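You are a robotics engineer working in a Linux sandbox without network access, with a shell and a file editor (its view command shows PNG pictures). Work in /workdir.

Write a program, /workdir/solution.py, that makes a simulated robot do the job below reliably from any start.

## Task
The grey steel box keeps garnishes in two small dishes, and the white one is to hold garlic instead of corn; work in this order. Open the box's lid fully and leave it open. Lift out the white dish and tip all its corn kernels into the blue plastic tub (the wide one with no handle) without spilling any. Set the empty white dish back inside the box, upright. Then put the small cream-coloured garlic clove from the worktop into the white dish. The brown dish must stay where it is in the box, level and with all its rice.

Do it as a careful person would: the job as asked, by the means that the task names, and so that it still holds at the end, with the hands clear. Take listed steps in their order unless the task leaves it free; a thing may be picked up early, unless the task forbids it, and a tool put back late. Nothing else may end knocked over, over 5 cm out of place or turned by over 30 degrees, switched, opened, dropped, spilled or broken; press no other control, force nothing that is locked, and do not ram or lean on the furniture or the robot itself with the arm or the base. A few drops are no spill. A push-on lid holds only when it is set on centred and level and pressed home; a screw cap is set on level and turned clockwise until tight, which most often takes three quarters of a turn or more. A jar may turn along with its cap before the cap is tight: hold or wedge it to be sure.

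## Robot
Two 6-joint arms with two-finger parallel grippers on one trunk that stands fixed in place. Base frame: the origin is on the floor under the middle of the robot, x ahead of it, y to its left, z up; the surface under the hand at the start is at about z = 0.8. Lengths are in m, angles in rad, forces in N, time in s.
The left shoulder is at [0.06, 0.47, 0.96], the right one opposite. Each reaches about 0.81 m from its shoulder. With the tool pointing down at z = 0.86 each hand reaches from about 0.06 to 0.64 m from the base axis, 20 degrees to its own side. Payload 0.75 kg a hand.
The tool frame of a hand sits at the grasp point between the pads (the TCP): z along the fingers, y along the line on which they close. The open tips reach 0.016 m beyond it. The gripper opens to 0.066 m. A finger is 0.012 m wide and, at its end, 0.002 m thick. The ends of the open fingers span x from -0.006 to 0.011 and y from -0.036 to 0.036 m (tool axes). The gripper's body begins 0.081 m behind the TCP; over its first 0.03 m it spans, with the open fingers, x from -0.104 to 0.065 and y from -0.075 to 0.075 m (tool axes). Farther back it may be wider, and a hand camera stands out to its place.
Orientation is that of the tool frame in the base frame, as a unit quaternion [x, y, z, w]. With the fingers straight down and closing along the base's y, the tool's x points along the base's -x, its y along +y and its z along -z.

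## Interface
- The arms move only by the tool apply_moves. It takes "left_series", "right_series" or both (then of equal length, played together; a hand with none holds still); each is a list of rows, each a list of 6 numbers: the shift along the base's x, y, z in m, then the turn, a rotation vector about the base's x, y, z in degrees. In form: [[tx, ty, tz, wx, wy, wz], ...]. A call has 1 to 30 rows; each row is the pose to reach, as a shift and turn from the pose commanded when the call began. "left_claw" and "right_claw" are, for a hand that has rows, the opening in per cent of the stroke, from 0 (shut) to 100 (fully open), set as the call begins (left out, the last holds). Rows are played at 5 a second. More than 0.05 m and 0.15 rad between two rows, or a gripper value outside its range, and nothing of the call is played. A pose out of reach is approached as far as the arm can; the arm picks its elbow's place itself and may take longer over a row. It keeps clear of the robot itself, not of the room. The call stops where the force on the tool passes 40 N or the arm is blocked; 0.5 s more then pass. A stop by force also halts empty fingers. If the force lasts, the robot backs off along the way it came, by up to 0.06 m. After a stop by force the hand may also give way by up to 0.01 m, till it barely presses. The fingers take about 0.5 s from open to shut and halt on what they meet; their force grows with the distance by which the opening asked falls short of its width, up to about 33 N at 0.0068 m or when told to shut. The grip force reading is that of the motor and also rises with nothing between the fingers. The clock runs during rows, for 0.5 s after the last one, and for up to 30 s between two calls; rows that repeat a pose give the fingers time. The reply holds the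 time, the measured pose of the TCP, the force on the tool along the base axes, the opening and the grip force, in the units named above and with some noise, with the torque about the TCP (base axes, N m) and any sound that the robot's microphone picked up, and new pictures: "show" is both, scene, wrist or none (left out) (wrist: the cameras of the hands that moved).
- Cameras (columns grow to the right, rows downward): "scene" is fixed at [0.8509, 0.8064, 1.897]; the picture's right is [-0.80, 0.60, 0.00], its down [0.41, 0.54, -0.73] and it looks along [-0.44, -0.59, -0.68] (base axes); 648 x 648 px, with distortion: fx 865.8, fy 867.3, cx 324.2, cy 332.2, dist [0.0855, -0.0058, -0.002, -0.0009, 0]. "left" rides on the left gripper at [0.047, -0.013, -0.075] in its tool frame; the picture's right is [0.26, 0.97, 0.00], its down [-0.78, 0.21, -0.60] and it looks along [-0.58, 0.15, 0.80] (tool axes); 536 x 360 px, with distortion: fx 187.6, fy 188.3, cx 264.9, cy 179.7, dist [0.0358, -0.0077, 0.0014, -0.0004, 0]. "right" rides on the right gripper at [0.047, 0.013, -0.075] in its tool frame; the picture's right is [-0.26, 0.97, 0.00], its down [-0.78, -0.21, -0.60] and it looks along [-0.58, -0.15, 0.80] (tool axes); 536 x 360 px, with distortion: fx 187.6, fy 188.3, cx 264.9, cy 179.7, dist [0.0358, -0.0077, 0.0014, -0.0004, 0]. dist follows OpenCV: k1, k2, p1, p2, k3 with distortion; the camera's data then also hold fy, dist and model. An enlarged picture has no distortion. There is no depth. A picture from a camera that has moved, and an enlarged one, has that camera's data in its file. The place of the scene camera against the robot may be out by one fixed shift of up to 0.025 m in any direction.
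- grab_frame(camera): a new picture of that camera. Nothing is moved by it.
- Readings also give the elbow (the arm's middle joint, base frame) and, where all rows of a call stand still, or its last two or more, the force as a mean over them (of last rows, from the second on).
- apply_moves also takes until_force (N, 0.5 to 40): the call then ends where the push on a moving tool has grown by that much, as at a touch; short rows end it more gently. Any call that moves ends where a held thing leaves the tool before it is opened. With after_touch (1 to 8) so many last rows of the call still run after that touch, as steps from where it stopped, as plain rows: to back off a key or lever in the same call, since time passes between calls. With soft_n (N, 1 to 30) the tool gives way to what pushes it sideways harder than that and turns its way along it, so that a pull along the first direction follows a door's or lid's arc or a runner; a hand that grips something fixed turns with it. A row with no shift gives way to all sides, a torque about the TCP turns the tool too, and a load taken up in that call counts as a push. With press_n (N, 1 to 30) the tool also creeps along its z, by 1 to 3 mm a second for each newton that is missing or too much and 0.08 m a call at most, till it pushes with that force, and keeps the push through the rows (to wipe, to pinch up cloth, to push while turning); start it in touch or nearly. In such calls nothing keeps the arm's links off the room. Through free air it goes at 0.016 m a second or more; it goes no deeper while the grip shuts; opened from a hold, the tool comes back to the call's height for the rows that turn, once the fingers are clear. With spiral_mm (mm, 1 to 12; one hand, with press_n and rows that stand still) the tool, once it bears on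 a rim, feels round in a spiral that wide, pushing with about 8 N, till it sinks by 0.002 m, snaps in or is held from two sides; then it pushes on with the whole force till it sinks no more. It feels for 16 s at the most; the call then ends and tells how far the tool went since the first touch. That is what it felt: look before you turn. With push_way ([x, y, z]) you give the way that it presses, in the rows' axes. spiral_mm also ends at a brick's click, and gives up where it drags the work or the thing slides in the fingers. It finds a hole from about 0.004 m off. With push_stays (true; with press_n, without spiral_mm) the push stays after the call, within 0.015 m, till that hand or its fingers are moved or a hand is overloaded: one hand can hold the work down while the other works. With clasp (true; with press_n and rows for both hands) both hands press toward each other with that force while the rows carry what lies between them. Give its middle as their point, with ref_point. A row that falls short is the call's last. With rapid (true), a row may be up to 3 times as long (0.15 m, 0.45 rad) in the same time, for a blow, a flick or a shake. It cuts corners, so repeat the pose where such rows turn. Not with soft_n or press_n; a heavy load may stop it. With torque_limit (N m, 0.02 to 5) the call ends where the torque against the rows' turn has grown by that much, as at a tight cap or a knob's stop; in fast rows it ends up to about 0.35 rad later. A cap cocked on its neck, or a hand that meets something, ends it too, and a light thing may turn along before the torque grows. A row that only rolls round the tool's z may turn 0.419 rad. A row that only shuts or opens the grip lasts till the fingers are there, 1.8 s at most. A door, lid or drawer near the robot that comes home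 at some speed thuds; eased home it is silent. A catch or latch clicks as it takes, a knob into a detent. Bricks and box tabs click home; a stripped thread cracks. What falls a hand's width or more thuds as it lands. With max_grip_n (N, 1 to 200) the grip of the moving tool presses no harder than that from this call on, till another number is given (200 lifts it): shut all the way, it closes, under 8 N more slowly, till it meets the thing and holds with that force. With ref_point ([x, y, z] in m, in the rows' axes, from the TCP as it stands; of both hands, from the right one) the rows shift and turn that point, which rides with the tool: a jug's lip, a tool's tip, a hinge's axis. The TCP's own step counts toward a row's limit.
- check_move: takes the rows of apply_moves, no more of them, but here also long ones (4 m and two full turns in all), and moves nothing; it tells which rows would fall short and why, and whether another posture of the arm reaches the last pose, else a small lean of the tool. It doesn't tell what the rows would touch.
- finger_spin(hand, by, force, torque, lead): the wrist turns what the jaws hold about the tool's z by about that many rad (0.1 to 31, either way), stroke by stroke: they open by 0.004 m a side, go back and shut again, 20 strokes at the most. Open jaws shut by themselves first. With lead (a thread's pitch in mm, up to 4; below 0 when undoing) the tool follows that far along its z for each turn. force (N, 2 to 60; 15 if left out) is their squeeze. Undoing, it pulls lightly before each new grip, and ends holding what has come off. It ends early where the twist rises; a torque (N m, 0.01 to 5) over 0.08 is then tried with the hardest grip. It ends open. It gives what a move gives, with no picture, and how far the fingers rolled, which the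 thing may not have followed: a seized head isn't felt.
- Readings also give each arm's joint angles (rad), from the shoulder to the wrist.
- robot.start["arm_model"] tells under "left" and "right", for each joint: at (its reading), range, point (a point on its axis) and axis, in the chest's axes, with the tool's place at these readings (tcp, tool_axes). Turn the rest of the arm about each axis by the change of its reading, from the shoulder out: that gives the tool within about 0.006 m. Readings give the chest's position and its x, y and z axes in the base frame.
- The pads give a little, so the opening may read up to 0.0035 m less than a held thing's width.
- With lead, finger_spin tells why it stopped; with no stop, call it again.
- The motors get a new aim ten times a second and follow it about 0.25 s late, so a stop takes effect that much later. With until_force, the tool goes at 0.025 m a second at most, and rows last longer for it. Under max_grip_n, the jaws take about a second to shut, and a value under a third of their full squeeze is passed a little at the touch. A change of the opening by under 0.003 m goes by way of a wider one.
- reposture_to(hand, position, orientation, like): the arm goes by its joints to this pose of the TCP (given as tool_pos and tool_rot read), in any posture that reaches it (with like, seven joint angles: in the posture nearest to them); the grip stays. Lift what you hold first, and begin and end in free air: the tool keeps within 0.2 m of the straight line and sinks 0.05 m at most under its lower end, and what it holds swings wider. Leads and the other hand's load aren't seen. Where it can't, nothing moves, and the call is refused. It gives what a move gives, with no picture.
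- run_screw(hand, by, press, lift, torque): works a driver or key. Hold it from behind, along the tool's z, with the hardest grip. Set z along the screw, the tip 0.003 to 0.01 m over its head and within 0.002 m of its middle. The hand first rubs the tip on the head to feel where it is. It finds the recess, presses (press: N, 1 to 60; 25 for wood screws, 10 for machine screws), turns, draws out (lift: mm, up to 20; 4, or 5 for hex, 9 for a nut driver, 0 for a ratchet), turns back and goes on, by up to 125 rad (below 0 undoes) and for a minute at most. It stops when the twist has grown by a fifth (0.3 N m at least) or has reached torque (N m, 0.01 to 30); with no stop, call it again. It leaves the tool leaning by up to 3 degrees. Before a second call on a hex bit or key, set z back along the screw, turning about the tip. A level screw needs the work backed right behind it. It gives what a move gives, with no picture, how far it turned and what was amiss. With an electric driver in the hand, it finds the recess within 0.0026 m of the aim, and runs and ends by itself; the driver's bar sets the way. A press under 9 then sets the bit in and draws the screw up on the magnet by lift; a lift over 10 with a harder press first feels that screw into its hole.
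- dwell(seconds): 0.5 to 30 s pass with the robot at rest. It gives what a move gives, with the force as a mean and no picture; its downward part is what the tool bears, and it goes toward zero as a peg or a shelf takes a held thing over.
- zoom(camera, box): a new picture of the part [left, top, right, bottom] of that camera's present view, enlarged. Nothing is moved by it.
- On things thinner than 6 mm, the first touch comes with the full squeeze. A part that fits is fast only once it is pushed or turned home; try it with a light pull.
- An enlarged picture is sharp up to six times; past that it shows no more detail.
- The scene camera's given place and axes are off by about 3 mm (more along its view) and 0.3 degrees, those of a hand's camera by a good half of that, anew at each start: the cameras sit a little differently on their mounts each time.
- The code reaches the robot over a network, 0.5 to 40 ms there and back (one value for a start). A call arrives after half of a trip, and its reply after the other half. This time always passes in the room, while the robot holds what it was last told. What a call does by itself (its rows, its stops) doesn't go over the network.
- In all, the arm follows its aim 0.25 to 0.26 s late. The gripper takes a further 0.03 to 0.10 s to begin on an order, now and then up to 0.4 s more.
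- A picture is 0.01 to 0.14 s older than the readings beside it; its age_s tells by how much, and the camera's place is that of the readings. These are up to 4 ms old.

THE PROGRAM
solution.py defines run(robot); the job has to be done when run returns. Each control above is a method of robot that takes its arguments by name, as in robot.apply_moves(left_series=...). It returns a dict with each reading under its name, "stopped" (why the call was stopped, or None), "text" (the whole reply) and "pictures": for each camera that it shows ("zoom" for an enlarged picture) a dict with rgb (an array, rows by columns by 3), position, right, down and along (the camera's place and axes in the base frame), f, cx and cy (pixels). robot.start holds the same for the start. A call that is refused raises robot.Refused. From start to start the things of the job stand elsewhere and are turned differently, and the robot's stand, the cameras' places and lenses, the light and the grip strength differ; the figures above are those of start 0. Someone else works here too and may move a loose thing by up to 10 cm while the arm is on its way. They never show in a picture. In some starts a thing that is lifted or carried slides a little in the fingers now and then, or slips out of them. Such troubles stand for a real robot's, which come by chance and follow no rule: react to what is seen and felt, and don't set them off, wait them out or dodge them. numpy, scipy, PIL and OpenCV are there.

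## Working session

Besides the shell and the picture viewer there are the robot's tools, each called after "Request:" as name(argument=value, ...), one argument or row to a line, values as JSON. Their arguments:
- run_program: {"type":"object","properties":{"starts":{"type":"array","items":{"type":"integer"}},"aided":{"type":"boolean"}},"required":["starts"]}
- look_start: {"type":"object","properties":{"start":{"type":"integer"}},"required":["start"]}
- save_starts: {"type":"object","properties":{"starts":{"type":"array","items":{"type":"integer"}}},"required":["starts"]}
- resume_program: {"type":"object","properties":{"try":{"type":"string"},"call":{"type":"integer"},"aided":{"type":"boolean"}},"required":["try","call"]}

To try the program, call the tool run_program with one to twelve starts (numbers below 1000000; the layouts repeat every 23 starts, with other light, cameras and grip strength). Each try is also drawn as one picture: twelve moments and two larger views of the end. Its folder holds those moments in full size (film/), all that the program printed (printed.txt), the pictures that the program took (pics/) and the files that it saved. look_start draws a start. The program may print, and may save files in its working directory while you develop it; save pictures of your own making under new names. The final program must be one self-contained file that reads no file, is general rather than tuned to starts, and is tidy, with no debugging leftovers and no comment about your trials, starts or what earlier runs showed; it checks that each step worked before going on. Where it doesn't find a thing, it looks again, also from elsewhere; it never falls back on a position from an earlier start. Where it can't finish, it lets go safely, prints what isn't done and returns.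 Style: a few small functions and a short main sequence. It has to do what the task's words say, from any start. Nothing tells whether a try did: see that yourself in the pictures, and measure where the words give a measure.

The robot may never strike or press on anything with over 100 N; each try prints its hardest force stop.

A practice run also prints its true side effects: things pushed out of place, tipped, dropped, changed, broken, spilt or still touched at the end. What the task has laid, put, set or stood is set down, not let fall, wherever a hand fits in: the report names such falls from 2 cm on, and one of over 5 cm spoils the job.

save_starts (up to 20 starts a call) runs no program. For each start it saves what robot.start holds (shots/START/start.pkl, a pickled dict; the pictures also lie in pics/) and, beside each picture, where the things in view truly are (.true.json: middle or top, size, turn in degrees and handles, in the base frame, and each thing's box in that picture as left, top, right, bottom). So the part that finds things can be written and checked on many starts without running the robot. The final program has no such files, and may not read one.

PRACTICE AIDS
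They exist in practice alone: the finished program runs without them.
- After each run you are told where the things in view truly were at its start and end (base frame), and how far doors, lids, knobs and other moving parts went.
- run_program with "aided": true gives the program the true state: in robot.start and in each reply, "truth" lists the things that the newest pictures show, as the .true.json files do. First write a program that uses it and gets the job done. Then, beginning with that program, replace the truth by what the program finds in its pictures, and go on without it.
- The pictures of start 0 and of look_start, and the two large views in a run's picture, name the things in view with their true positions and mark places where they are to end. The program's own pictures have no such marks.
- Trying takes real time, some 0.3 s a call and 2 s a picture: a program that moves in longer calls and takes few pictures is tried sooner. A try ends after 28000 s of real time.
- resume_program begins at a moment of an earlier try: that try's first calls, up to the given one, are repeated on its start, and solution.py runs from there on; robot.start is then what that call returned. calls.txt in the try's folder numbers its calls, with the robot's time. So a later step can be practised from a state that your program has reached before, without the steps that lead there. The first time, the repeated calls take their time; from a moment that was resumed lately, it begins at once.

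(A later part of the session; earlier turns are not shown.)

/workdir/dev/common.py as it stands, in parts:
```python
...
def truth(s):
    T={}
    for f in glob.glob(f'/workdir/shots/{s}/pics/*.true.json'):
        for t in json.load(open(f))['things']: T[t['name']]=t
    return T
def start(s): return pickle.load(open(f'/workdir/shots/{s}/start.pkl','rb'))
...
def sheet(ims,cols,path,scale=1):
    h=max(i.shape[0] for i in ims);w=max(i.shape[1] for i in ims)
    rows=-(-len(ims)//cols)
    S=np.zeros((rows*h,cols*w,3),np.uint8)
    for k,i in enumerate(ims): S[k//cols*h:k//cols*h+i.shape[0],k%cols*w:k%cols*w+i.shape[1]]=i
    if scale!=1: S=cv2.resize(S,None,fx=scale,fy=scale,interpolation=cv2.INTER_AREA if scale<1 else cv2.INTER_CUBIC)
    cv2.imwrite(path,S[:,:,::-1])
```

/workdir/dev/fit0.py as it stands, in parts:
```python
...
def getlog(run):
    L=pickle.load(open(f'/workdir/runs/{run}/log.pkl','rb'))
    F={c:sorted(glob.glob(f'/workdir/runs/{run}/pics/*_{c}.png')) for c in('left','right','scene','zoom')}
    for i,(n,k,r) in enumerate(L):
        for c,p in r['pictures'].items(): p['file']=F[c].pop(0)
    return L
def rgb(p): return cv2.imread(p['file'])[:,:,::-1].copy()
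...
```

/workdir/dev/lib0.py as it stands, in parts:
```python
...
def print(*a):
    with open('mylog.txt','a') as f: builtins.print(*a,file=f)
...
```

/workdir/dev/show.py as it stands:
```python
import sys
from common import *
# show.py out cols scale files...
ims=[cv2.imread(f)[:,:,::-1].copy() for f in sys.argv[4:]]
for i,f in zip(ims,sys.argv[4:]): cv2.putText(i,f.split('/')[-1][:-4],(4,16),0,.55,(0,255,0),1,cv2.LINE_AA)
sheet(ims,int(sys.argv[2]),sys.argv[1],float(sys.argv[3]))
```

```bash
cd /workdir; cat tab.py; python tab.py; cat dev/g1.py; python -c "
import sys; sys.path.insert(0,'dev')
from common import *
import pprint
for k,v in truth(0).items(): print(v)
pprint.pprint(start(0)['arm_model']['left'],width=200,compact=True)
"
```

```text
import json,pickle,glob,numpy as np,cv2
for s in range(23):
    T={}
    for f in glob.glob(f'shots/{s}/pics/*.true.json'):
        for t in json.load(open(f))['things']: T[t['name']]=t
    st=pickle.load(open(f'shots/{s}/start.pkl','rb'))
    print(s,'L',st['left_tool_pos'],'R',st['right_tool_pos'],'cam',st['pictures']['scene']['position'],st['pictures']['scene']['f'],st['pictures']['scene']['rgb'].shape, 'sh',st['arm_model']['left']['point'][1],st['chest position'])
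    for n,t in sorted(T.items()):
        print('    ',n,{k:v for k,v in t.items() if k not in('name','box','moves','tilt')})
ims=[cv2.imread(f'shots/{s}/pics/000_scene.png') for s in range(23)]
for j in range(4):
    a=[cv2.resize(i,(648,648)) for i in ims[j*6:j*6+6]]
    while len(a)<6:a.append(a[0]*0)
    cv2.imwrite(f'/tmp/sc{j}.png',np.vstack([np.hstack(a[:3]),np.hstack(a[3:])]))
0 L [0.3007, 0.4705, 1.1584] R [0.3112, -0.1698, 1.1349] cam [0.8509 0.8064 1.897 ] 865.8 (648, 648, 3) sh [0.06, 0.47, 0.0] [-0.0001, -0.0001, 0.96]
     cash box {'centre': [0.43, -0.12, 0.832], 'size': [0.25, 0.18, 0.065], 'yaw': -90.0, 'foot_top_z': [0.8, 0.865]}
     cash box hook {'centre': [0.331, -0.131, 0.834], 'handles': [[0.32, -0.12, 0.835]], 'axis': [1.0, 0.0, 0.0], 'pivot': [0.334, -0.12, 0.835], 'now': 80.0, 'shut_open': [0.0, 80.0]}
     cash box lid {'centre': [0.429, -0.12, 0.873], 'handles': [[0.39, -0.12, 0.906]], 'axis': [0.0, 1.0, 0.0], 'pivot': [0.52, -0.12, 0.865], 'now': -0.0, 'shut_open': [0.0, 100.0]}
     garlic clove {'centre': [0.289, -0.1, 0.807], 'size': [0.02, 0.017, 0.014], 'yaw': -147.0, 'foot_top_z': [0.8, 0.814]}
     kitchen scale tare button {'centre': [0.544, 0.365, 0.819], 'handles': [[0.544, 0.365, 0.821]], 'axis': [0.0, 0.0, -1.0], 'now': -0.0, 'shut_open': [0.0, 0.002]}
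     plastic tub {'centre': [0.366, 0.185, 0.845], 'size': [0.134, 0.131, 0.09], 'yaw': -7.0, 'foot_top_z': [0.8, 0.89]}
     press lever {'centre': [0.65, -0.1, 0.997], 'handles': [[0.65, -0.138, 1.065]], 'axis': [1.0, 0.0, 0.0], 'pivot': [0.65, -0.039, 0.875], 'now': 115.0, 'shut_open': [-14.0, 115.0]}
1 L [0.2754, 0.0921, 1.1339] R [0.3043, -0.1823, 1.1583] cam [-0.1504 -0.358   1.5274] 817.7 (648, 648, 3) sh [0.06, 0.47, 0.0] [0.0001, 0.0, 0.9601]
     cash box {'centre': [0.43, -0.12, 0.832], 'size': [0.25, 0.18, 0.065], 'yaw': -90.0, 'foot_top_z': [0.8, 0.865]}
     cash box hook {'centre': [0.331, -0.131, 0.834], 'handles': [[0.32, -0.12, 0.835]], 'axis': [1.0, 0.0, 0.0], 'pivot': [0.334, -0.12, 0.835], 'now': 80.0, 'shut_open': [0.0, 80.0]}
     cash box lid {'centre': [0.429, -0.12, 0.873], 'handles': [[0.39, -0.12, 0.906]], 'axis': [0.0, 1.0, 0.0], 'pivot': [0.52, -0.12, 0.865], 'now': -0.0, 'shut_open': [0.0, 100.0]}
     garlic clove {'centre': [0.278, -0.071, 0.807], 'size': [0.02, 0.017, 0.014], 'yaw': 143.0, 'foot_top_z': [0.8, 0.814]}
     plastic tub {'centre': [0.337, 0.235, 0.845], 'size': [0.134, 0.131, 0.09], 'yaw': -77.0, 'foot_top_z': [0.8, 0.89]}
     press lever {'centre': [0.65, -0.1, 0.997], 'handles': [[0.65, -0.138, 1.065]], 'axis': [1.0, 0.0, 0.0], 'pivot': [0.65, -0.039, 0.875], 'now': 115.0, 'shut_open': [-14.0, 115.0]}
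     press plate {'centre': [0.647, 0.215, 0.933], 'handles': [[0.538, 0.228, 0.985]], 'axis': [-1.0, 0.0, 0.0], 'pivot': [0.65, 0.187, 0.831], 'now': 105.0, 'shut_open': [0.0, 105.0]}
2 L [0.2732, 0.0981, 1.1347] R [0.2649, -0.1193, 1.1338] cam [ 0.8813 -0.4218  1.4824] 735.6 (648, 648, 3) sh [0.06, 0.47, 0.0] [-0.0001, 0.0, 0.96]
     cash box {'centre': [0.48, -0.12, 0.832], 'size': [0.25, 0.18, 0.065], 'yaw': -90.0, 'foot_top_z': [0.8, 0.865]}
     cash box hook {'centre': [0.381, -0.131, 0.834], 'handles': [[0.37, -0.12, 0.835]], 'axis': [1.0, 0.0, 0.0], 'pivot': [0.384, -0.12, 0.835], 'now': 80.0, 'shut_open': [0.0, 80.0]}
     cash box lid {'centre': [0.479, -0.12, 0.873], 'handles': [[0.44, -0.12, 0.906]], 'axis': [0.0, 1.0, 0.0], 'pivot': [0.57, -0.12, 0.865], 'now': -0.0, 'shut_open': [0.0, 100.0]}
     garlic clove {'centre': [0.302, 0.097, 0.807], 'size': [0.02, 0.017, 0.014], 'yaw': -144.0, 'foot_top_z': [0.8, 0.814]}
     plastic tub {'centre': [0.47, 0.133, 0.845], 'size': [0.134, 0.131, 0.09], 'yaw': 62.0, 'foot_top_z': [0.8, 0.89]}
3 L [0.2845, 0.0615, 1.133] R [0.2883, -0.2068, 1.1355] cam [ 0.7147 -0.3701  1.6106] 770.0 (648, 648, 3) sh [0.06, 0.47, 0.0] [-0.0002, -0.0001, 0.9601]
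     cash box {'centre': [0.43, -0.12, 0.832], 'size': [0.25, 0.18, 0.065], 'yaw': -90.0, 'foot_top_z': [0.8, 0.865]}
     cash box hook {'centre': [0.331, -0.131, 0.834], 'handles': [[0.32, -0.12, 0.835]], 'axis': [1.0, 0.0, 0.0], 'pivot': [0.334, -0.12, 0.835], 'now': 80.0, 'shut_open': [0.0, 80.0]}
     cash box lid {'centre': [0.429, -0.12, 0.873], 'handles': [[0.39, -0.12, 0.906]], 'axis': [0.0, 1.0, 0.0], 'pivot': [0.52, -0.12, 0.865], 'now': -0.0, 'shut_open': [0.0, 100.0]}
     garlic clove {'centre': [0.301, -0.049, 0.807], 'size': [0.02, 0.017, 0.014], 'yaw': 120.0, 'foot_top_z': [0.8, 0.814]}
     plastic tub {'centre': [0.401, 0.122, 0.845], 'size': [0.134, 0.131, 0.09], 'yaw': 169.0, 'foot_top_z': [0.8, 0.89]}
     press lever {'centre': [0.65, -0.1, 0.997], 'handles': [[0.65, -0.138, 1.065]], 'axis': [1.0, 0.0, 0.0], 'pivot': [0.65, -0.039, 0.875], 'now': 115.0, 'shut_open': [-14.0, 115.0]}
     press plate {'centre': [0.647, 0.215, 0.933], 'handles': [[0.538, 0.228, 0.985]], 'axis': [-1.0, 0.0, 0.0], 'pivot': [0.65, 0.187, 0.831], 'now': 105.0, 'shut_open': [0.0, 105.0]}
4 L [0.2727, 0.0991, 1.1337] R [0.2724, -0.099, 1.1338] cam [ 0.3338 -0.9721  1.5489] 865.8 (648, 648, 3) sh [0.06, 0.47, 0.0] [0.0002, -0.0, 0.9599]
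     cash box {'centre': [0.43, -0.07, 0.832], 'size': [0.25, 0.18, 0.065], 'yaw': -90.0, 'foot_top_z': [0.8, 0.865]}
     cash box hook {'centre': [0.331, -0.081, 0.834], 'handles': [[0.32, -0.07, 0.835]], 'axis': [1.0, 0.0, 0.0], 'pivot': [0.334, -0.07, 0.835], 'now': 80.0, 'shut_open': [0.0, 80.0]}
     cash box lid {'centre': [0.429, -0.07, 0.873], 'handles': [[0.39, -0.07, 0.906]], 'axis': [0.0, 1.0, 0.0], 'pivot': [0.52, -0.07, 0.865], 'now': -0.0, 'shut_open': [0.0, 100.0]}
     garlic clove {'centre': [0.266, 0.031, 0.807], 'size': [0.02, 0.017, 0.014], 'yaw': -11.0, 'foot_top_z': [0.8, 0.814]}
     plastic tub {'centre': [0.394, 0.143, 0.845], 'size': [0.134, 0.131, 0.09], 'yaw': 1.0, 'foot_top_z': [0.8, 0.89]}
     press lever {'centre': [0.65, -0.05, 0.997], 'handles': [[0.65, -0.088, 1.065]], 'axis': [1.0, 0.0, 0.0], 'pivot': [0.65, 0.011, 0.875], 'now': 115.0, 'shut_open': [-14.0, 115.0]}
5 L [0.2783, 0.0849, 1.1335] R [0.3073, -0.1774, 1.1644] cam [0.8922 0.2276 1.5964] 773.2 (648, 648, 3) sh [0.06, 0.47, 0.0] [-0.0002, 0.0, 0.9599]
     cash box {'centre': [0.43, -0.12, 0.832], 'size': [0.25, 0.18, 0.065], 'yaw': -90.0, 'foot_top_z': [0.8, 0.865]}
     cash box hook {'centre': [0.331, -0.131, 0.834], 'handles': [[0.32, -0.12, 0.835]], 'axis': [1.0, 0.0, 0.0], 'pivot': [0.334, -0.12, 0.835], 'now': 80.0, 'shut_open': [0.0, 80.0]}
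     cash box lid {'centre': [0.429, -0.12, 0.873], 'handles': [[0.39, -0.12, 0.906]], 'axis': [0.0, 1.0, 0.0], 'pivot': [0.52, -0.12, 0.865], 'now': -0.0, 'shut_open': [0.0, 100.0]}
     garlic clove {'centre': [0.371, 0.034, 0.807], 'size': [0.02, 0.017, 0.014], 'yaw': 38.0, 'foot_top_z': [0.8, 0.814]}
     plastic tub {'centre': [0.36, 0.222, 0.845], 'size': [0.134, 0.131, 0.09], 'yaw': -63.0, 'foot_top_z': [0.8, 0.89]}
     press lever {'centre': [0.65, -0.1, 0.997], 'handles': [[0.65, -0.138, 1.065]], 'axis': [1.0, 0.0, 0.0], 'pivot': [0.65, -0.039, 0.875], 'now': 115.0, 'shut_open': [-14.0, 115.0]}
     press plate {'centre': [0.647, 0.215, 0.933], 'handles': [[0.538, 0.228, 0.985]], 'axis': [-1.0, 0.0, 0.0], 'pivot': [0.65, 0.187, 0.831], 'now': 105.0, 'shut_open': [0.0, 105.0]}
6 L [0.2729, 0.0993, 1.1339] R [0.2659, -0.1159, 1.1348] cam [0.8875 0.1888 1.5506] 865.8 (648, 648, 3) sh [0.06, 0.47, 0.0] [-0.0, 0.0001, 0.96]
     cash box {'centre': [0.43, -0.12, 0.832], 'size': [0.25, 0.18, 0.065], 'yaw': -90.0, 'foot_top_z': [0.8, 0.865]}
     cash box hook {'centre': [0.331, -0.131, 0.834], 'handles': [[0.32, -0.12, 0.835]], 'axis': [1.0, 0.0, 0.0], 'pivot': [0.334, -0.12, 0.835], 'now': 80.0, 'shut_open': [0.0, 80.0]}
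     cash box lid {'centre': [0.429, -0.12, 0.873], 'handles': [[0.39, -0.12, 0.906]], 'axis': [0.0, 1.0, 0.0], 'pivot': [0.52, -0.12, 0.865], 'now': -0.0, 'shut_open': [0.0, 100.0]}
     garlic clove {'centre': [0.297, 0.082, 0.807], 'size': [0.02, 0.017, 0.014], 'yaw': -27.0, 'foot_top_z': [0.8, 0.814]}
     plastic tub {'centre': [0.437, 0.136, 0.845], 'size': [0.134, 0.131, 0.09], 'yaw': -13.0, 'foot_top_z': [0.8, 0.89]}
     press lever {'centre': [0.65, -0.1, 0.997], 'handles': [[0.65, -0.138, 1.065]], 'axis': [1.0, 0.0, 0.0], 'pivot': [0.65, -0.039, 0.875], 'now': 115.0, 'shut_open': [-14.0, 115.0]}
     press plate {'centre': [0.647, 0.215, 0.933], 'handles': [[0.538, 0.228, 0.985]], 'axis': [-1.0, 0.0, 0.0], 'pivot': [0.65, 0.187, 0.831], 'now': 105.0, 'shut_open': [0.0, 105.0]}
7 L [0.3133, 0.1668, 1.1346] R [0.2782, -0.0854, 1.134] cam [0.6909 0.4259 1.6479] 826.2 (648, 648, 3) sh [0.06, 0.47, 0.0] [0.0002, 0.0, 0.9599]
     cash box {'centre': [0.43, -0.07, 0.832], 'size': [0.25, 0.18, 0.065], 'yaw': -90.0, 'foot_top_z': [0.8, 0.865]}
     cash box hook {'centre': [0.331, -0.081, 0.834], 'handles': [[0.32, -0.07, 0.835]], 'axis': [1.0, 0.0, 0.0], 'pivot': [0.334, -0.07, 0.835], 'now': 80.0, 'shut_open': [0.0, 80.0]}
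     cash box lid {'centre': [0.429, -0.07, 0.873], 'handles': [[0.39, -0.07, 0.906]], 'axis': [0.0, 1.0, 0.0], 'pivot': [0.52, -0.07, 0.865], 'now': -0.0, 'shut_open': [0.0, 100.0]}
     garlic clove {'centre': [0.278, 0.128, 0.807], 'size': [0.02, 0.017, 0.014], 'yaw': -91.0, 'foot_top_z': [0.8, 0.814]}
     plastic tub {'centre': [0.308, 0.249, 0.845], 'size': [0.134, 0.131, 0.09], 'yaw': -85.0, 'foot_top_z': [0.8, 0.89]}
     press lever {'centre': [0.65, -0.05, 0.997], 'handles': [[0.65, -0.088, 1.065]], 'axis': [1.0, 0.0, 0.0], 'pivot': [0.65, 0.011, 0.875], 'now': 115.0, 'shut_open': [-14.0, 115.0]}
     press plate {'centre': [0.647, 0.265, 0.933], 'handles': [[0.538, 0.278, 0.985]], 'axis': [-1.0, 0.0, 0.0], 'pivot': [0.65, 0.237, 0.831], 'now': 105.0, 'shut_open': [0.0, 105.0]}
8 L [0.2683, 0.112, 1.1345] R [0.2959, -0.1958, 1.1348] cam [ 0.9603 -0.0986  1.5045] 803.1 (648, 648, 3) sh [0.06, 0.47, 0.0] [-0.0001, 0.0002, 0.96]
     cash box {'centre': [0.43, -0.12, 0.832], 'size': [0.25, 0.18, 0.065], 'yaw': -90.0, 'foot_top_z': [0.8, 0.865]}
     cash box hook {'centre': [0.331, -0.131, 0.834], 'handles': [[0.32, -0.12, 0.835]], 'axis': [1.0, 0.0, 0.0], 'pivot': [0.334, -0.12, 0.835], 'now': 80.0, 'shut_open': [0.0, 80.0]}
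     cash box lid {'centre': [0.429, -0.12, 0.873], 'handles': [[0.39, -0.12, 0.906]], 'axis': [0.0, 1.0, 0.0], 'pivot': [0.52, -0.12, 0.865], 'now': -0.0, 'shut_open': [0.0, 100.0]}
     garlic clove {'centre': [0.252, 0.089, 0.807], 'size': [0.02, 0.017, 0.014], 'yaw': 47.0, 'foot_top_z': [0.8, 0.814]}
     plastic tub {'centre': [0.358, 0.152, 0.845], 'size': [0.134, 0.131, 0.09], 'yaw': -93.0, 'foot_top_z': [0.8, 0.89]}
     press lever {'centre': [0.65, -0.1, 0.997], 'handles': [[0.65, -0.138, 1.065]], 'axis': [1.0, 0.0, 0.0], 'pivot': [0.65, -0.039, 0.875], 'now': 115.0, 'shut_open': [-14.0, 115.0]}
     press plate {'centre': [0.647, 0.215, 0.933], 'handles': [[0.538, 0.228, 0.985]], 'axis': [-1.0, 0.0, 0.0], 'pivot': [0.65, 0.187, 0.831], 'now': 105.0, 'shut_open': [0.0, 105.0]}
9 L [0.2748, 0.0951, 1.1339] R [0.2609, -0.1262, 1.1342] cam [0.9636 0.135  1.5281] 842.8 (648, 648, 3) sh [0.06, 0.47, 0.0] [-0.0001, -0.0001, 0.96]
     cash box {'centre': [0.43, -0.07, 0.832], 'size': [0.25, 0.18, 0.065], 'yaw': -90.0, 'foot_top_z': [0.8, 0.865]}
     cash box hook {'centre': [0.331, -0.081, 0.834], 'handles': [[0.32, -0.07, 0.835]], 'axis': [1.0, 0.0, 0.0], 'pivot': [0.334, -0.07, 0.835], 'now': 80.0, 'shut_open': [0.0, 80.0]}
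     cash box lid {'centre': [0.429, -0.07, 0.873], 'handles': [[0.39, -0.07, 0.906]], 'axis': [0.0, 1.0, 0.0], 'pivot': [0.52, -0.07, 0.865], 'now': -0.0, 'shut_open': [0.0, 100.0]}
     garlic clove {'centre': [0.283, 0.078, 0.807], 'size': [0.02, 0.017, 0.014], 'yaw': 143.0, 'foot_top_z': [0.8, 0.814]}
     plastic tub {'centre': [0.367, 0.228, 0.845], 'size': [0.134, 0.131, 0.09], 'yaw': 58.0, 'foot_top_z': [0.8, 0.89]}
     press lever {'centre': [0.65, -0.05, 0.997], 'handles': [[0.65, -0.088, 1.065]], 'axis': [1.0, 0.0, 0.0], 'pivot': [0.65, 0.011, 0.875], 'now': 115.0, 'shut_open': [-14.0, 115.0]}
     press plate {'centre': [0.647, 0.265, 0.933], 'handles': [[0.538, 0.278, 0.985]], 'axis': [-1.0, 0.0, 0.0], 'pivot': [0.65, 0.237, 0.831], 'now': 105.0, 'shut_open': [0.0, 105.0]}
10 L [0.3006, 0.4697, 1.1581] R [0.3015, -0.1869, 1.1345] cam [0.4155 0.1829 1.908 ] 865.8 (648, 648, 3) sh [0.06, 0.47, 0.0] [0.0, 0.0001, 0.9602]
     cash box {'centre': [0.43, -0.17, 0.832], 'size': [0.25, 0.18, 0.065], 'yaw': -90.0, 'foot_top_z': [0.8, 0.865]}
     cash box hook {'centre': [0.331, -0.181, 0.834], 'handles': [[0.32, -0.17, 0.835]], 'axis': [1.0, 0.0, 0.0], 'pivot': [0.334, -0.17, 0.835], 'now': 80.0, 'shut_open': [0.0, 80.0]}
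     cash box lid {'centre': [0.429, -0.17, 0.873], 'handles': [[0.39, -0.17, 0.906]], 'axis': [0.0, 1.0, 0.0], 'pivot': [0.52, -0.17, 0.865], 'now': -0.0, 'shut_open': [0.0, 100.0]}
     garlic clove {'centre': [0.253, 0.08, 0.807], 'size': [0.02, 0.017, 0.014], 'yaw': -1.0, 'foot_top_z': [0.8, 0.814]}
     kitchen scale tare button {'centre': [0.544, 0.315, 0.819], 'handles': [[0.544, 0.315, 0.821]], 'axis': [0.0, 0.0, -1.0], 'now': -0.0, 'shut_open': [0.0, 0.002]}
     plastic tub {'centre': [0.451, 0.193, 0.845], 'size': [0.134, 0.131, 0.09], 'yaw': -93.0, 'foot_top_z': [0.8, 0.89]}
     press lever {'centre': [0.65, -0.15, 0.997], 'handles': [[0.65, -0.188, 1.065]], 'axis': [1.0, 0.0, 0.0], 'pivot': [0.65, -0.089, 0.875], 'now': 115.0, 'shut_open': [-14.0, 115.0]}
11 L [0.2717, 0.1026, 1.1347] R [0.2772, -0.0853, 1.1343] cam [0.408  0.6306 1.6673] 657.9 (648, 648, 3) sh [0.06, 0.47, 0.0] [-0.0, -0.0001, 0.96]
     cash box {'centre': [0.43, -0.07, 0.832], 'size': [0.25, 0.18, 0.065], 'yaw': -90.0, 'foot_top_z': [0.8, 0.865]}
     cash box hook {'centre': [0.331, -0.081, 0.834], 'handles': [[0.32, -0.07, 0.835]], 'axis': [1.0, 0.0, 0.0], 'pivot': [0.334, -0.07, 0.835], 'now': 80.0, 'shut_open': [0.0, 80.0]}
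     cash box lid {'centre': [0.429, -0.07, 0.873], 'handles': [[0.39, -0.07, 0.906]], 'axis': [0.0, 1.0, 0.0], 'pivot': [0.52, -0.07, 0.865], 'now': -0.0, 'shut_open': [0.0, 100.0]}
     garlic clove {'centre': [0.32, 0.084, 0.807], 'size': [0.02, 0.017, 0.014], 'yaw': -147.0, 'foot_top_z': [0.8, 0.814]}
     plastic tub {'centre': [0.398, 0.319, 0.845], 'size': [0.134, 0.131, 0.09], 'yaw': 39.0, 'foot_top_z': [0.8, 0.89]}
     press lever {'centre': [0.65, -0.05, 0.997], 'handles': [[0.65, -0.088, 1.065]], 'axis': [1.0, 0.0, 0.0], 'pivot': [0.65, 0.011, 0.875], 'now': 115.0, 'shut_open': [-14.0, 115.0]}
< truncated lines 107-113 >
...], 'handles': [[0.65, -0.188, 1.065]], 'axis': [1.0, 0.0, 0.0], 'pivot': [0.65, -0.089, 0.875], 'now': 115.0, 'shut_open': [-14.0, 115.0]}
13 L [0.2752, 0.0933, 1.1343] R [0.259, -0.1302, 1.1346] cam [0.3794 0.6453 1.4942] 781.3 (648, 648, 3) sh [0.06, 0.47, 0.0] [0.0, 0.0001, 0.96]
     cash box {'centre': [0.43, -0.07, 0.832], 'size': [0.25, 0.18, 0.065], 'yaw': -90.0, 'foot_top_z': [0.8, 0.865]}
     cash box hook {'centre': [0.331, -0.081, 0.834], 'handles': [[0.32, -0.07, 0.835]], 'axis': [1.0, 0.0, 0.0], 'pivot': [0.334, -0.07, 0.835], 'now': 80.0, 'shut_open': [0.0, 80.0]}
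     cash box lid {'centre': [0.429, -0.07, 0.873], 'handles': [[0.39, -0.07, 0.906]], 'axis': [0.0, 1.0, 0.0], 'pivot': [0.52, -0.07, 0.865], 'now': -0.0, 'shut_open': [0.0, 100.0]}
     garlic clove {'centre': [0.262, 0.003, 0.807], 'size': [0.02, 0.017, 0.014], 'yaw': 32.0, 'foot_top_z': [0.8, 0.814]}
     plastic tub {'centre': [0.437, 0.161, 0.845], 'size': [0.134, 0.131, 0.09], 'yaw': 32.0, 'foot_top_z': [0.8, 0.89]}
     press lever {'centre': [0.65, -0.05, 0.997], 'handles': [[0.65, -0.088, 1.065]], 'axis': [1.0, 0.0, 0.0], 'pivot': [0.65, 0.011, 0.875], 'now': 115.0, 'shut_open': [-14.0, 115.0]}
14 L [0.2693, 0.109, 1.1592] R [0.3027, -0.1844, 1.1349] cam [0.9334 0.4399 1.5145] 755.6 (648, 648, 3) sh [0.06, 0.47, 0.0] [0.0002, -0.0002, 0.96]
     cash box {'centre': [0.48, -0.12, 0.832], 'size': [0.25, 0.18, 0.065], 'yaw': -90.0, 'foot_top_z': [0.8, 0.865]}
     cash box hook {'centre': [0.381, -0.131, 0.834], 'handles': [[0.37, -0.12, 0.835]], 'axis': [1.0, 0.0, 0.0], 'pivot': [0.384, -0.12, 0.835], 'now': 80.0, 'shut_open': [0.0, 80.0]}
     cash box lid {'centre': [0.479, -0.12, 0.873], 'handles': [[0.44, -0.12, 0.906]], 'axis': [0.0, 1.0, 0.0], 'pivot': [0.57, -0.12, 0.865], 'now': -0.0, 'shut_open': [0.0, 100.0]}
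     garlic clove {'centre': [0.34, 0.011, 0.807], 'size': [0.02, 0.017, 0.014], 'yaw': 62.0, 'foot_top_z': [0.8, 0.814]}
     plastic tub {'centre': [0.414, 0.251, 0.845], 'size': [0.134, 0.131, 0.09], 'yaw': 60.0, 'foot_top_z': [0.8, 0.89]}
     press lever {'centre': [0.7, -0.1, 0.997], 'handles': [[0.7, -0.138, 1.065]], 'axis': [1.0, 0.0, 0.0], 'pivot': [0.7, -0.039, 0.875], 'now': 115.0, 'shut_open': [-14.0, 115.0]}
15 L [0.2835, 0.0636, 1.1341] R [0.2852, -0.2101, 1.1349] cam [1.3116 0.274  1.6295] 865.8 (648, 648, 3) sh [0.06, 0.47, 0.0] [-0.0, 0.0, 0.9601]
     cash box {'centre': [0.43, -0.17, 0.832], 'size': [0.25, 0.18, 0.065], 'yaw': -90.0, 'foot_top_z': [0.8, 0.865]}
     cash box hook {'centre': [0.331, -0.181, 0.834], 'handles': [[0.32, -0.17, 0.835]], 'axis': [1.0, 0.0, 0.0], 'pivot': [0.334, -0.17, 0.835], 'now': 80.0, 'shut_open': [0.0, 80.0]}
     cash box lid {'centre': [0.429, -0.17, 0.873], 'handles': [[0.39, -0.17, 0.906]], 'axis': [0.0, 1.0, 0.0], 'pivot': [0.52, -0.17, 0.865], 'now': -0.0, 'shut_open': [0.0, 100.0]}
     garlic clove {'centre': [0.325, -0.006, 0.807], 'size': [0.02, 0.017, 0.014], 'yaw': 134.0, 'foot_top_z': [0.8, 0.814]}
     plastic tub {'centre': [0.32, 0.188, 0.845], 'size': [0.134, 0.131, 0.09], 'yaw': -143.0, 'foot_top_z': [0.8, 0.89]}
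     press lever {'centre': [0.65, -0.15, 0.997], 'handles': [[0.65, -0.188, 1.065]], 'axis': [1.0, 0.0, 0.0], 'pivot': [0.65, -0.089, 0.875], 'now': 115.0, 'shut_open': [-14.0, 115.0]}
     press plate {'centre': [0.647, 0.165, 0.933], 'handles': [[0.538, 0.178, 0.985]], 'axis': [-1.0, 0.0, 0.0], 'pivot': [0.65, 0.137, 0.831], 'now': 105.0, 'shut_open': [0.0, 105.0]}
16 L [0.2818, 0.0714, 1.1333] R [0.2991, -0.1906, 1.1352] cam [ 0.7168 -0.2917  1.6606] 804.8 (648, 648, 3) sh [0.06, 0.47, 0.0] [-0.0, 0.0001, 0.9599]
     cash box {'centre': [0.43, -0.12, 0.832], 'size': [0.25, 0.18, 0.065], 'yaw': -90.0, 'foot_top_z': [0.8, 0.865]}
     cash box hook {'centre': [0.331, -0.131, 0.834], 'handles': [[0.32, -0.12, 0.835]], 'axis': [1.0, 0.0, 0.0], 'pivot': [0.334, -0.12, 0.835], 'now': 80.0, 'shut_open': [0.0, 80.0]}
     cash box lid {'centre': [0.429, -0.12, 0.873], 'handles': [[0.39, -0.12, 0.906]], 'axis': [0.0, 1.0, 0.0], 'pivot': [0.52, -0.12, 0.865], 'now': -0.0, 'shut_open': [0.0, 100.0]}
     garlic clove {'centre': [0.303, -0.099, 0.807], 'size': [0.02, 0.017, 0.014], 'yaw': -74.0, 'foot_top_z': [0.8, 0.814]}
     plastic tub {'centre': [0.434, 0.171, 0.845], 'size': [0.134, 0.131, 0.09], 'yaw': -60.0, 'foot_top_z': [0.8, 0.89]}
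     press lever {'centre': [0.65, -0.1, 0.997], 'handles': [[0.65, -0.138, 1.065]], 'axis': [1.0, 0.0, 0.0], 'pivot': [0.65, -0.039, 0.875], 'now': 115.0, 'shut_open': [-14.0, 115.0]}
     press plate {'centre': [0.647, 0.215, 0.933], 'handles': [[0.538, 0.228, 0.985]], 'axis': [-1.0, 0.0, 0.0], 'pivot': [0.65, 0.187, 0.831], 'now': 105.0, 'shut_open': [0.0, 105.0]}
17 L [0.2647, 0.1195, 1.1342] R [0.2607, -0.1265, 1.1338] cam [1.2955 0.303  1.69  ] 865.8 (648, 648, 3) sh [0.06, 0.47, 0.0] [-0.0, 0.0, 0.9599]
     cash box {'centre': [0.43, -0.07, 0.832], 'size': [0.25, 0.18, 0.065], 'yaw': -90.0, 'foot_top_z': [0.8, 0.865]}
     cash box hook {'centre': [0.331, -0.081, 0.834], 'handles': [[0.32, -0.07, 0.835]], 'axis': [1.0, 0.0, 0.0], 'pivot': [0.334, -0.07, 0.835], 'now': 80.0, 'shut_open': [0.0, 80.0]}
     cash box lid {'centre': [0.429, -0.07, 0.873], 'handles': [[0.39, -0.07, 0.906]], 'axis': [0.0, 1.0, 0.0], 'pivot': [0.52, -0.07, 0.865], 'now': -0.0, 'shut_open': [0.0, 100.0]}
     garlic clove {'centre': [0.328, 0.102, 0.807], 'size': [0.02, 0.017, 0.014], 'yaw': 99.0, 'foot_top_z': [0.8, 0.814]}
     plastic tub {'centre': [0.331, 0.301, 0.845], 'size': [0.134, 0.131, 0.09], 'yaw': -51.0, 'foot_top_z': [0.8, 0.89]}
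     press lever {'centre': [0.65, -0.05, 0.997], 'handles': [[0.65, -0.088, 1.065]], 'axis': [1.0, 0.0, 0.0], 'pivot': [0.65, 0.011, 0.875], 'now': 115.0, 'shut_open': [-14.0, 115.0]}
18 L [0.2622, 0.1242, 1.1342] R [0.258, -0.1327, 1.1342] cam [ 0.8539 -0.0304  1.6481] 865.8 (648, 648, 3) sh [0.06, 0.47, 0.0] [0.0001, 0.0, 0.96]
     cash box {'centre': [0.43, -0.07, 0.832], 'size': [0.25, 0.18, 0.065], 'yaw': -90.0, 'foot_top_z': [0.8, 0.865]}
     cash box hook {'centre': [0.331, -0.081, 0.834], 'handles': [[0.32, -0.07, 0.835]], 'axis': [1.0, 0.0, 0.0], 'pivot': [0.334, -0.07, 0.835], 'now': 80.0, 'shut_open': [0.0, 80.0]}
     cash box lid {'centre': [0.429, -0.07, 0.873], 'handles': [[0.39, -0.07, 0.906]], 'axis': [0.0, 1.0, 0.0], 'pivot': [0.52, -0.07, 0.865], 'now': -0.0, 'shut_open': [0.0, 100.0]}
     garlic clove {'centre': [0.275, 0.055, 0.807], 'size': [0.02, 0.017, 0.014], 'yaw': -106.0, 'foot_top_z': [0.8, 0.814]}
     plastic tub {'centre': [0.339, 0.264, 0.845], 'size': [0.134, 0.131, 0.09], 'yaw': 45.0, 'foot_top_z': [0.8, 0.89]}
     press lever {'centre': [0.65, -0.05, 0.997], 'handles': [[0.65, -0.088, 1.065]], 'axis': [1.0, 0.0, 0.0], 'pivot': [0.65, 0.011, 0.875], 'now': 115.0, 'shut_open': [-14.0, 115.0]}
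19 L [0.2711, 0.1038, 1.1342] R [0.2707, -0.1049, 1.1339] cam [0.8792 0.198  1.6253] 798.8 (648, 648, 3) sh [0.06, 0.47, 0.0] [-0.0001, -0.0002, 0.9601]
     cash box {'centre': [0.43, -0.07, 0.832], 'size': [0.25, 0.18, 0.065], 'yaw': -90.0, 'foot_top_z': [0.8, 0.865]}
     cash box hook {'centre': [0.331, -0.081, 0.834], 'handles': [[0.32, -0.07, 0.835]], 'axis': [1.0, 0.0, 0.0], 'pivot': [0.334, -0.07, 0.835], 'now': 80.0, 'shut_open': [0.0, 80.0]}
     cash box lid {'centre': [0.429, -0.07, 0.873], 'handles': [[0.39, -0.07, 0.906]], 'axis': [0.0, 1.0, 0.0], 'pivot': [0.52, -0.07, 0.865], 'now': -0.0, 'shut_open': [0.0, 100.0]}
     garlic clove {'centre': [0.267, 0.057, 0.807], 'size': [0.02, 0.017, 0.014], 'yaw': -158.0, 'foot_top_z': [0.8, 0.814]}
     plastic tub {'centre': [0.321, 0.278, 0.845], 'size': [0.134, 0.131, 0.09], 'yaw': 100.0, 'foot_top_z': [0.8, 0.89]}
     press lever {'centre': [0.65, -0.05, 0.997], 'handles': [[0.65, -0.088, 1.065]], 'axis': [1.0, 0.0, 0.0], 'pivot': [0.65, 0.011, 0.875], 'now': 115.0, 'shut_open': [-14.0, 115.0]}
20 L [0.3057, 0.1799, 1.1347] R [0.2739, -0.0965, 1.1332] cam [0.8965 0.6269 1.8988] 865.8 (648, 648, 3) sh [0.06, 0.47, 0.0] [0.0, -0.0001, 0.9598]
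     cash box {'centre': [0.43, -0.02, 0.832], 'size': [0.25, 0.18, 0.065], 'yaw': -90.0, 'foot_top_z': [0.8, 0.865]}
     cash box hook {'centre': [0.331, -0.031, 0.834], 'handles': [[0.32, -0.02, 0.835]], 'axis': [1.0, 0.0, 0.0], 'pivot': [0.334, -0.02, 0.835], 'now': 80.0, 'shut_open': [0.0, 80.0]}
     cash box lid {'centre': [0.429, -0.02, 0.873], 'handles': [[0.39, -0.02, 0.906]], 'axis': [0.0, 1.0, 0.0], 'pivot': [0.52, -0.02, 0.865], 'now': -0.0, 'shut_open': [0.0, 100.0]}
     garlic clove {'centre': [0.271, 0.045, 0.807], 'size': [0.02, 0.017, 0.014], 'yaw': 113.0, 'foot_top_z': [0.8, 0.814]}
     plastic tub {'centre': [0.458, 0.303, 0.845], 'size': [0.134, 0.131, 0.09], 'yaw': -170.0, 'foot_top_z': [0.8, 0.89]}
     press lever {'centre': [0.65, 0.0, 0.997], 'handles': [[0.65, -0.038, 1.065]], 'axis': [1.0, 0.0, 0.0], 'pivot': [0.65, 0.061, 0.875], 'now': 115.0, 'shut_open': [-14.0, 115.0]}
     press plate {'centre': [0.647, 0.315, 0.933], 'handles': [[0.538, 0.328, 0.985]], 'axis': [-1.0, 0.0, 0.0], 'pivot': [0.65, 0.287, 0.831], 'now': 105.0, 'shut_open': [0.0, 105.0]}
21 L [0.2824, 0.0703, 1.1334] R [0.3103, -0.1708, 1.1347] cam [0.104  0.6875 1.9416] 865.8 (648, 648, 3) sh [0.06, 0.47, 0.0] [0.0001, 0.0001, 0.9599]
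     cash box {'centre': [0.48, -0.12, 0.832], 'size': [0.25, 0.18, 0.065], 'yaw': -90.0, 'foot_top_z': [0.8, 0.865]}
     cash box hook {'centre': [0.381, -0.131, 0.834], 'handles': [[0.37, -0.12, 0.835]], 'axis': [1.0, 0.0, 0.0], 'pivot': [0.384, -0.12, 0.835], 'now': 80.0, 'shut_open': [0.0, 80.0]}
     cash box lid {'centre': [0.479, -0.12, 0.873], 'handles': [[0.44, -0.12, 0.906]], 'axis': [0.0, 1.0, 0.0], 'pivot': [0.57, -0.12, 0.865], 'now': -0.0, 'shut_open': [0.0, 100.0]}
     garlic clove {'centre': [0.319, 0.033, 0.807], 'size': [0.02, 0.017, 0.014], 'yaw': 32.0, 'foot_top_z': [0.8, 0.814]}
     plastic tub {'centre': [0.423, 0.224, 0.845], 'size': [0.134, 0.131, 0.09], 'yaw': -40.0, 'foot_top_z': [0.8, 0.89]}
     press lever {'centre': [0.7, -0.1, 0.997], 'handles': [[0.7, -0.138, 1.065]], 'axis': [1.0, 0.0, 0.0], 'pivot': [0.7, -0.039, 0.875], 'now': 115.0, 'shut_open': [-14.0, 115.0]}
22 L [0.3044, 0.1827, 1.1342] R [0.2723, -0.1001, 1.1349] cam [ 0.6442 -0.4889  1.5182] 741.1 (648, 648, 3) sh [0.06, 0.47, 0.0] [0.0001, -0.0002, 0.9602]
     cash box {'centre': [0.43, -0.07, 0.832], 'size': [0.25, 0.18, 0.065], 'yaw': -90.0, 'foot_top_z': [0.8, 0.865]}
     cash box hook {'centre': [0.331, -0.081, 0.834], 'handles': [[0.32, -0.07, 0.835]], 'axis': [1.0, 0.0, 0.0], 'pivot': [0.334, -0.07, 0.835], 'now': 80.0, 'shut_open': [0.0, 80.0]}
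     cash box lid {'centre': [0.429, -0.07, 0.873], 'handles': [[0.39, -0.07, 0.906]], 'axis': [0.0, 1.0, 0.0], 'pivot': [0.52, -0.07, 0.865], 'now': -0.0, 'shut_open': [0.0, 100.0]}
     garlic clove {'centre': [0.257, 0.211, 0.807], 'size': [0.02, 0.017, 0.014], 'yaw': -158.0, 'foot_top_z': [0.8, 0.814]}
     plastic tub {'centre': [0.372, 0.29, 0.845], 'size': [0.134, 0.131, 0.09], 'yaw': -180.0, 'foot_top_z': [0.8, 0.89]}
     press lever {'centre': [0.65, -0.05, 0.997], 'handles': [[0.65, -0.088, 1.065]], 'axis': [1.0, 0.0, 0.0], 'pivot': [0.65, 0.011, 0.875], 'now': 115.0, 'shut_open': [-14.0, 115.0]}
     press plate {'centre': [0.647, 0.265, 0.933], 'handles': [[0.538, 0.278, 0.985]], 'axis': [-1.0, 0.0, 0.0], 'pivot': [0.65, 0.237, 0.831], 'now': 105.0, 'shut_open': [0.0, 105.0]}
from fit0 import *
ims=[]
for s in(4,20):
    L=getlog(f'006_start{s}');P=[(c,p,r) for n,k,r in L for c,p in r['pictures'].items() if c!='scene'][-3:]
    ims+=[rgb(p)[:200] for c,p,r in P]
def finger(w,sg):
    return np.array([[x,sg*(w/2+y),z] for z,xs,th in[(.016,(-.006,.006),.003),(-.012,(-.014,.014),.012),(-.04,(-.022,.022),.026),(-.06,(-.022,.022),.03)] for x in xs for y in(0,th)])
L=getlog('005_start1') if False else getlog('006_start4')
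sel=[(c,p,r) for n,k,r in L for c,p in r['pictures'].items() if c=='left']
for c,p,r in [sel[2],sel[5],sel[-1]]:
    im=(255*(rgb(p)/255)**.6).astype(np.uint8);R=Rot.from_quat(r[c+'_tool_rot']);t=np.array(r[c+'_tool_pos'])
    for sg in(-1,1):
        u=pj(p,R.apply(finger(r[c+'_grip_width'],sg))+t).clip(-3000,3000).astype(np.int32)
        cv2.polylines(im,[cv2.convexHull(u)],True,(0,255,0))
        for a in u: cv2.circle(im,tuple(a.tolist()),2,(255,0,0))
    ims.append(im)
g=cv2.imread('/tmp/a.png')[:,:,::-1]
A=np.vstack([np.hstack(ims[0:3]),np.hstack(ims[3:6]),np.hstack(ims[6:9]),np.pad(g,((0,0),(0,1608-g.shape[1]),(0,0)))])
cv2.imwrite('/tmp/b.png',A[:,:,::-1])
for n,k,r in getlog(f'006_start2'):
    t=[t['centre'] for t in r.get('truth',[]) if t['name']=='plastic tub']
    if t and r['t']>25: print(r['t'],r['left_tool_pos'],t)
{'name': 'cash box lid', 'centre': [0.429, -0.12, 0.873], 'handles': [[0.39, -0.12, 0.906]], 'moves': 'turns', 'axis': [0.0, 1.0, 0.0], 'pivot': [0.52, -0.12, 0.865], 'now': -0.0, 'shut_open': [0.0, 100.0], 'box': [-9, 104, 1, 124]}
{'name': 'plastic tub', 'centre': [0.366, 0.185, 0.845], 'size': [0.134, 0.131, 0.09], 'yaw': -7.0, 'tilt': 0, 'foot_top_z': [0.8, 0.89], 'box': [22, 9, 144, 112]}
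{'name': 'garlic clove', 'centre': [0.289, -0.1, 0.807], 'size': [0.02, 0.017, 0.014], 'yaw': -147.0, 'tilt': 0, 'foot_top_z': [0.8, 0.814]}
{'name': 'cash box hook', 'centre': [0.331, -0.131, 0.834], 'handles': [[0.32, -0.12, 0.835]], 'moves': 'turns', 'axis': [1.0, 0.0, 0.0], 'pivot': [0.334, -0.12, 0.835], 'now': 80.0, 'shut_open': [0.0, 80.0]}
{'name': 'cash box', 'centre': [0.43, -0.12, 0.832], 'size': [0.25, 0.18, 0.065], 'yaw': -90.0, 'tilt': 0, 'foot_top_z': [0.8, 0.865], 'box': [-9, 11, 34, 124]}
{'name': 'press lever', 'centre': [0.65, -0.1, 0.997], 'handles': [[0.65, -0.138, 1.065]], 'moves': 'turns', 'axis': [1.0, 0.0, 0.0], 'pivot': [0.65, -0.039, 0.875], 'now': 115.0, 'shut_open': [-14.0, 115.0]}
{'name': 'kitchen scale tare button', 'centre': [0.544, 0.365, 0.819], 'handles': [[0.544, 0.365, 0.821]], 'moves': 'slides', 'axis': [0.0, 0.0, -1.0], 'now': -0.0, 'shut_open': [0.0, 0.002], 'box': [196, 163, 204, 169]}
{'at': [-0.00192, -0.33598, 0.0, 1.58354, -0.00035, 1.90014, -0.00367],
 'axis': [[0.0, 0.0, -1.0], [-0.002, 1.0, 0.0], [0.0, 0.0, 0.0], [-0.002, 1.0, 0.0], [-0.9482, -0.0019, -0.3177], [-0.0021, 1.0, 0.0004], [0.0061, -0.0004, 1.0]],
 'point': [[0.06, 0.47, -0.0481], [0.06, 0.47, 0.0], [0.06, 0.47, 0.0], [0.0173, 0.4699, 0.3029], [0.2069, 0.4703, 0.3664], [0.3018, 0.4705, 0.3982], [0.3011, 0.4705, 0.2934]],
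 'range': [[-3.05433, 3.05433], [-1.81514, 1.22173], [0.0, 0.0], [0.03491, 3.10669], [-3.05433, 3.05433], [-1.8326, 2.19911], [-3.05433, 3.05433]],
 'slides': [False, False, False, False, False, False, False],
 'tcp': [0.3006, 0.4706, 0.1984],
 'tool_axes': [[-1.0, 0.0007, 0.0053], [0.0007, 1.0, 0.0004], [-0.0053, 0.0004, -1.0]]}
```

```bash
cd /workdir; ls runs/006_start4/pics runs/006_start20/pics runs/007_start1/pics runs/005_start1/pics| grep png | tr '\n' ' '; cat runs/006_start4/printed.txt | head -30; nproc; python -c "import cv2,scipy,numpy;print(cv2.__version__,scipy.__version__,numpy.__version__)"
```

```text
000_left.png 000_right.png 000_scene.png 001_left.png 002_right.png 002_scene.png 003_right.png 004_right.png 008_scene.png 011_left.png 011_scene.png 012_scene.png 013_scene.png 015_scene.png 016_left.png 016_scene.png 017_left.png 017_scene.png 018_left.png 019_left.png 020_left.png 023_left.png 025_right.png 025_scene.png 000_left.png 000_right.png 000_scene.png 002_left.png 003_left.png 005_left.png 006_left.png 008_right.png 009_right.png 010_right.png 012_right.png 026_left.png 028_left.png 030_left.png 032_left.png 036_right.png 036_scene.png 000_left.png 000_right.png 000_scene.png 002_left.png 003_left.png 005_left.png 006_left.png 008_right.png 009_right.png 010_right.png 012_right.png 026_left.png 028_left.png 030_left.png 032_left.png 036_right.png 036_scene.png 030_right.png 030_scene.png 032_right.png 033_right.png 033_scene.png 034_right.png 034_scene.png 035_right.png 035_scene.png 036_right.png 036_scene.png 037_right.png 037_scene.png 038_right.png 038_scene.png 039_left.png 040_left.png 041_zoom.png 042_right.png 042_scene.png 043_left.png 044_zoom.png 2
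4.12.0 1.16.1 2.3.5
```

```bash
cd /workdir/dev; python show.py /tmp/a.png 3 1 ../runs/006_start4/pics/{002_left,005_left,012_right,030_left,032_left,036_right}.png ../runs/006_start20/pics/{030_left,032_left,036_right}.png
```

```text
(no output)
```

View /tmp/a.png

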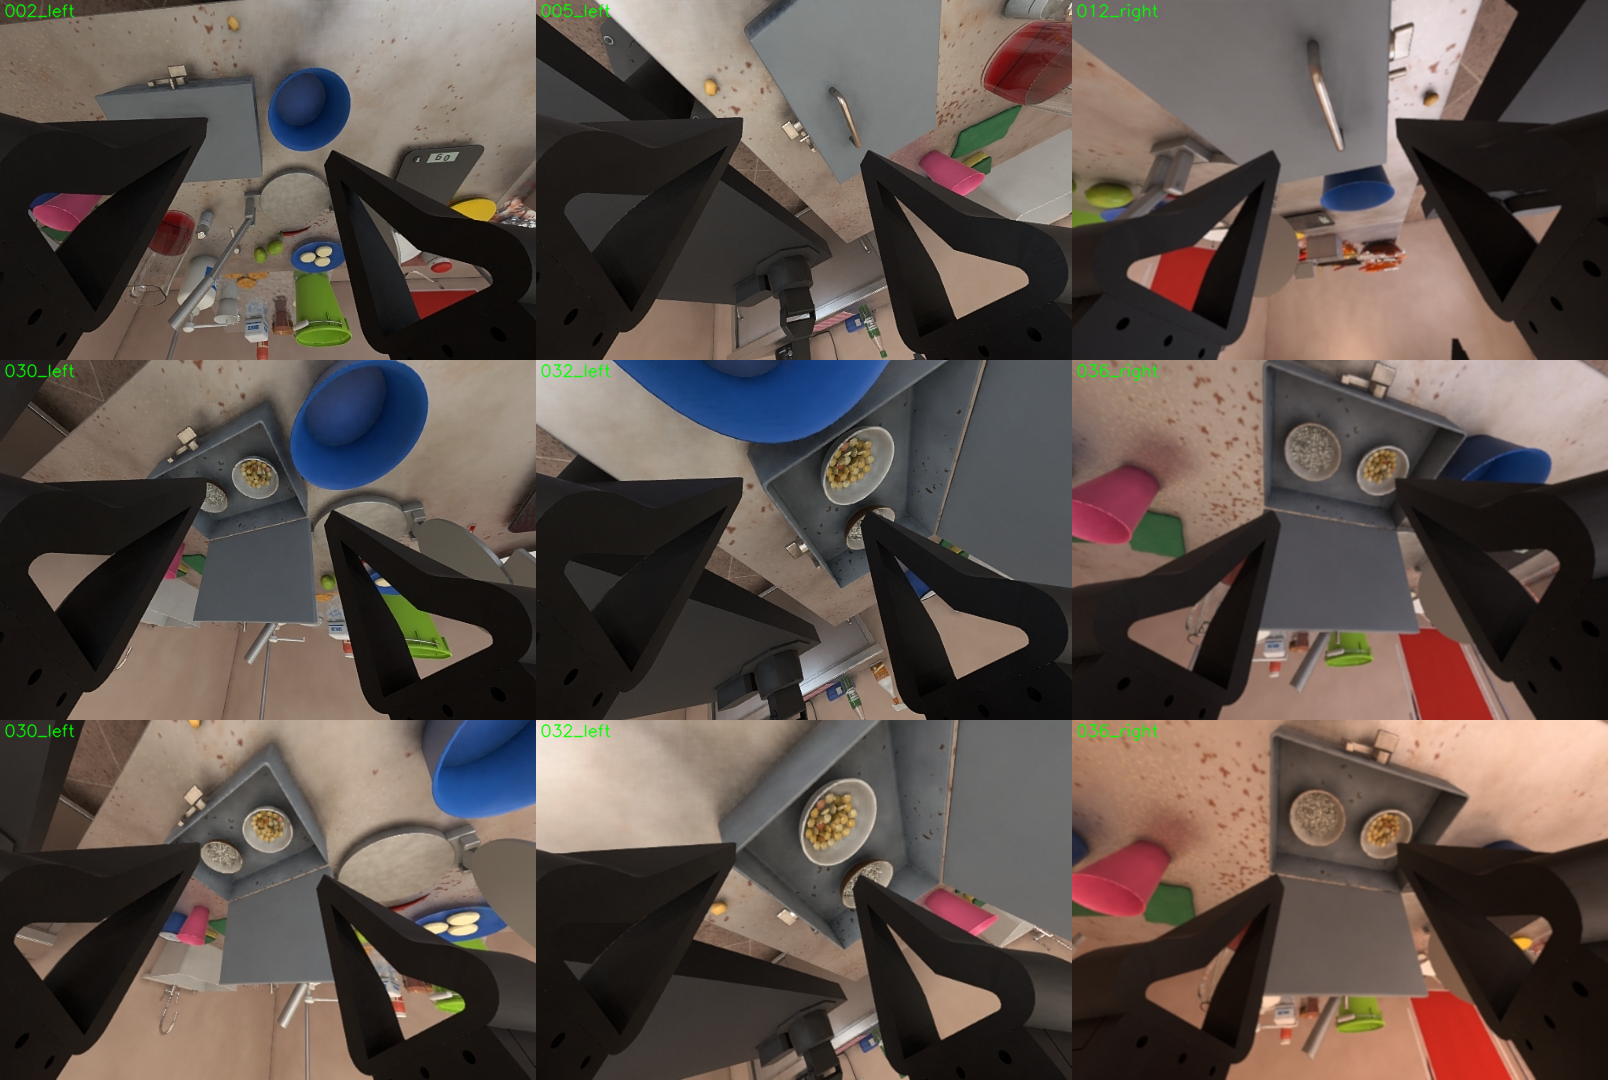

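```bash
cd /workdir/dev
cat > c2.py <<'E'
from fit0 import *
np.set_printoptions(precision=2,suppress=True,linewidth=200)
ims=[]
for s in(0,2,4,10,15,20):
    L=getlog(f'006_start{s}');P=[(c,p,r) for n,k,r in L[1:] for c,p in r['pictures'].items() if c!='scene']
    row=[]
    for c,p,r in [P[0],P[1],P[4],P[6]]:
        im=rgb(p);F=np.log(cv2.GaussianBlur(im.astype(np.float32),(0,0),1)+4)
        w=F[...,0]-F[...,2]
        a=cv2.applyColorMap(np.clip((w+.2)/.8*255,0,255).astype(np.uint8),cv2.COLORMAP_TURBO)[:,:,::-1]
        row+=[im[:220],a[:220]]
    ims+=row
sheet(ims,8,'/tmp/a.png',.45)
E
python c2.py; python show.py /tmp/b.png 3 0.8 ../shots/{0,11,17,20,7,22}/pics/000_scene.png
```

```text
(no output)
```

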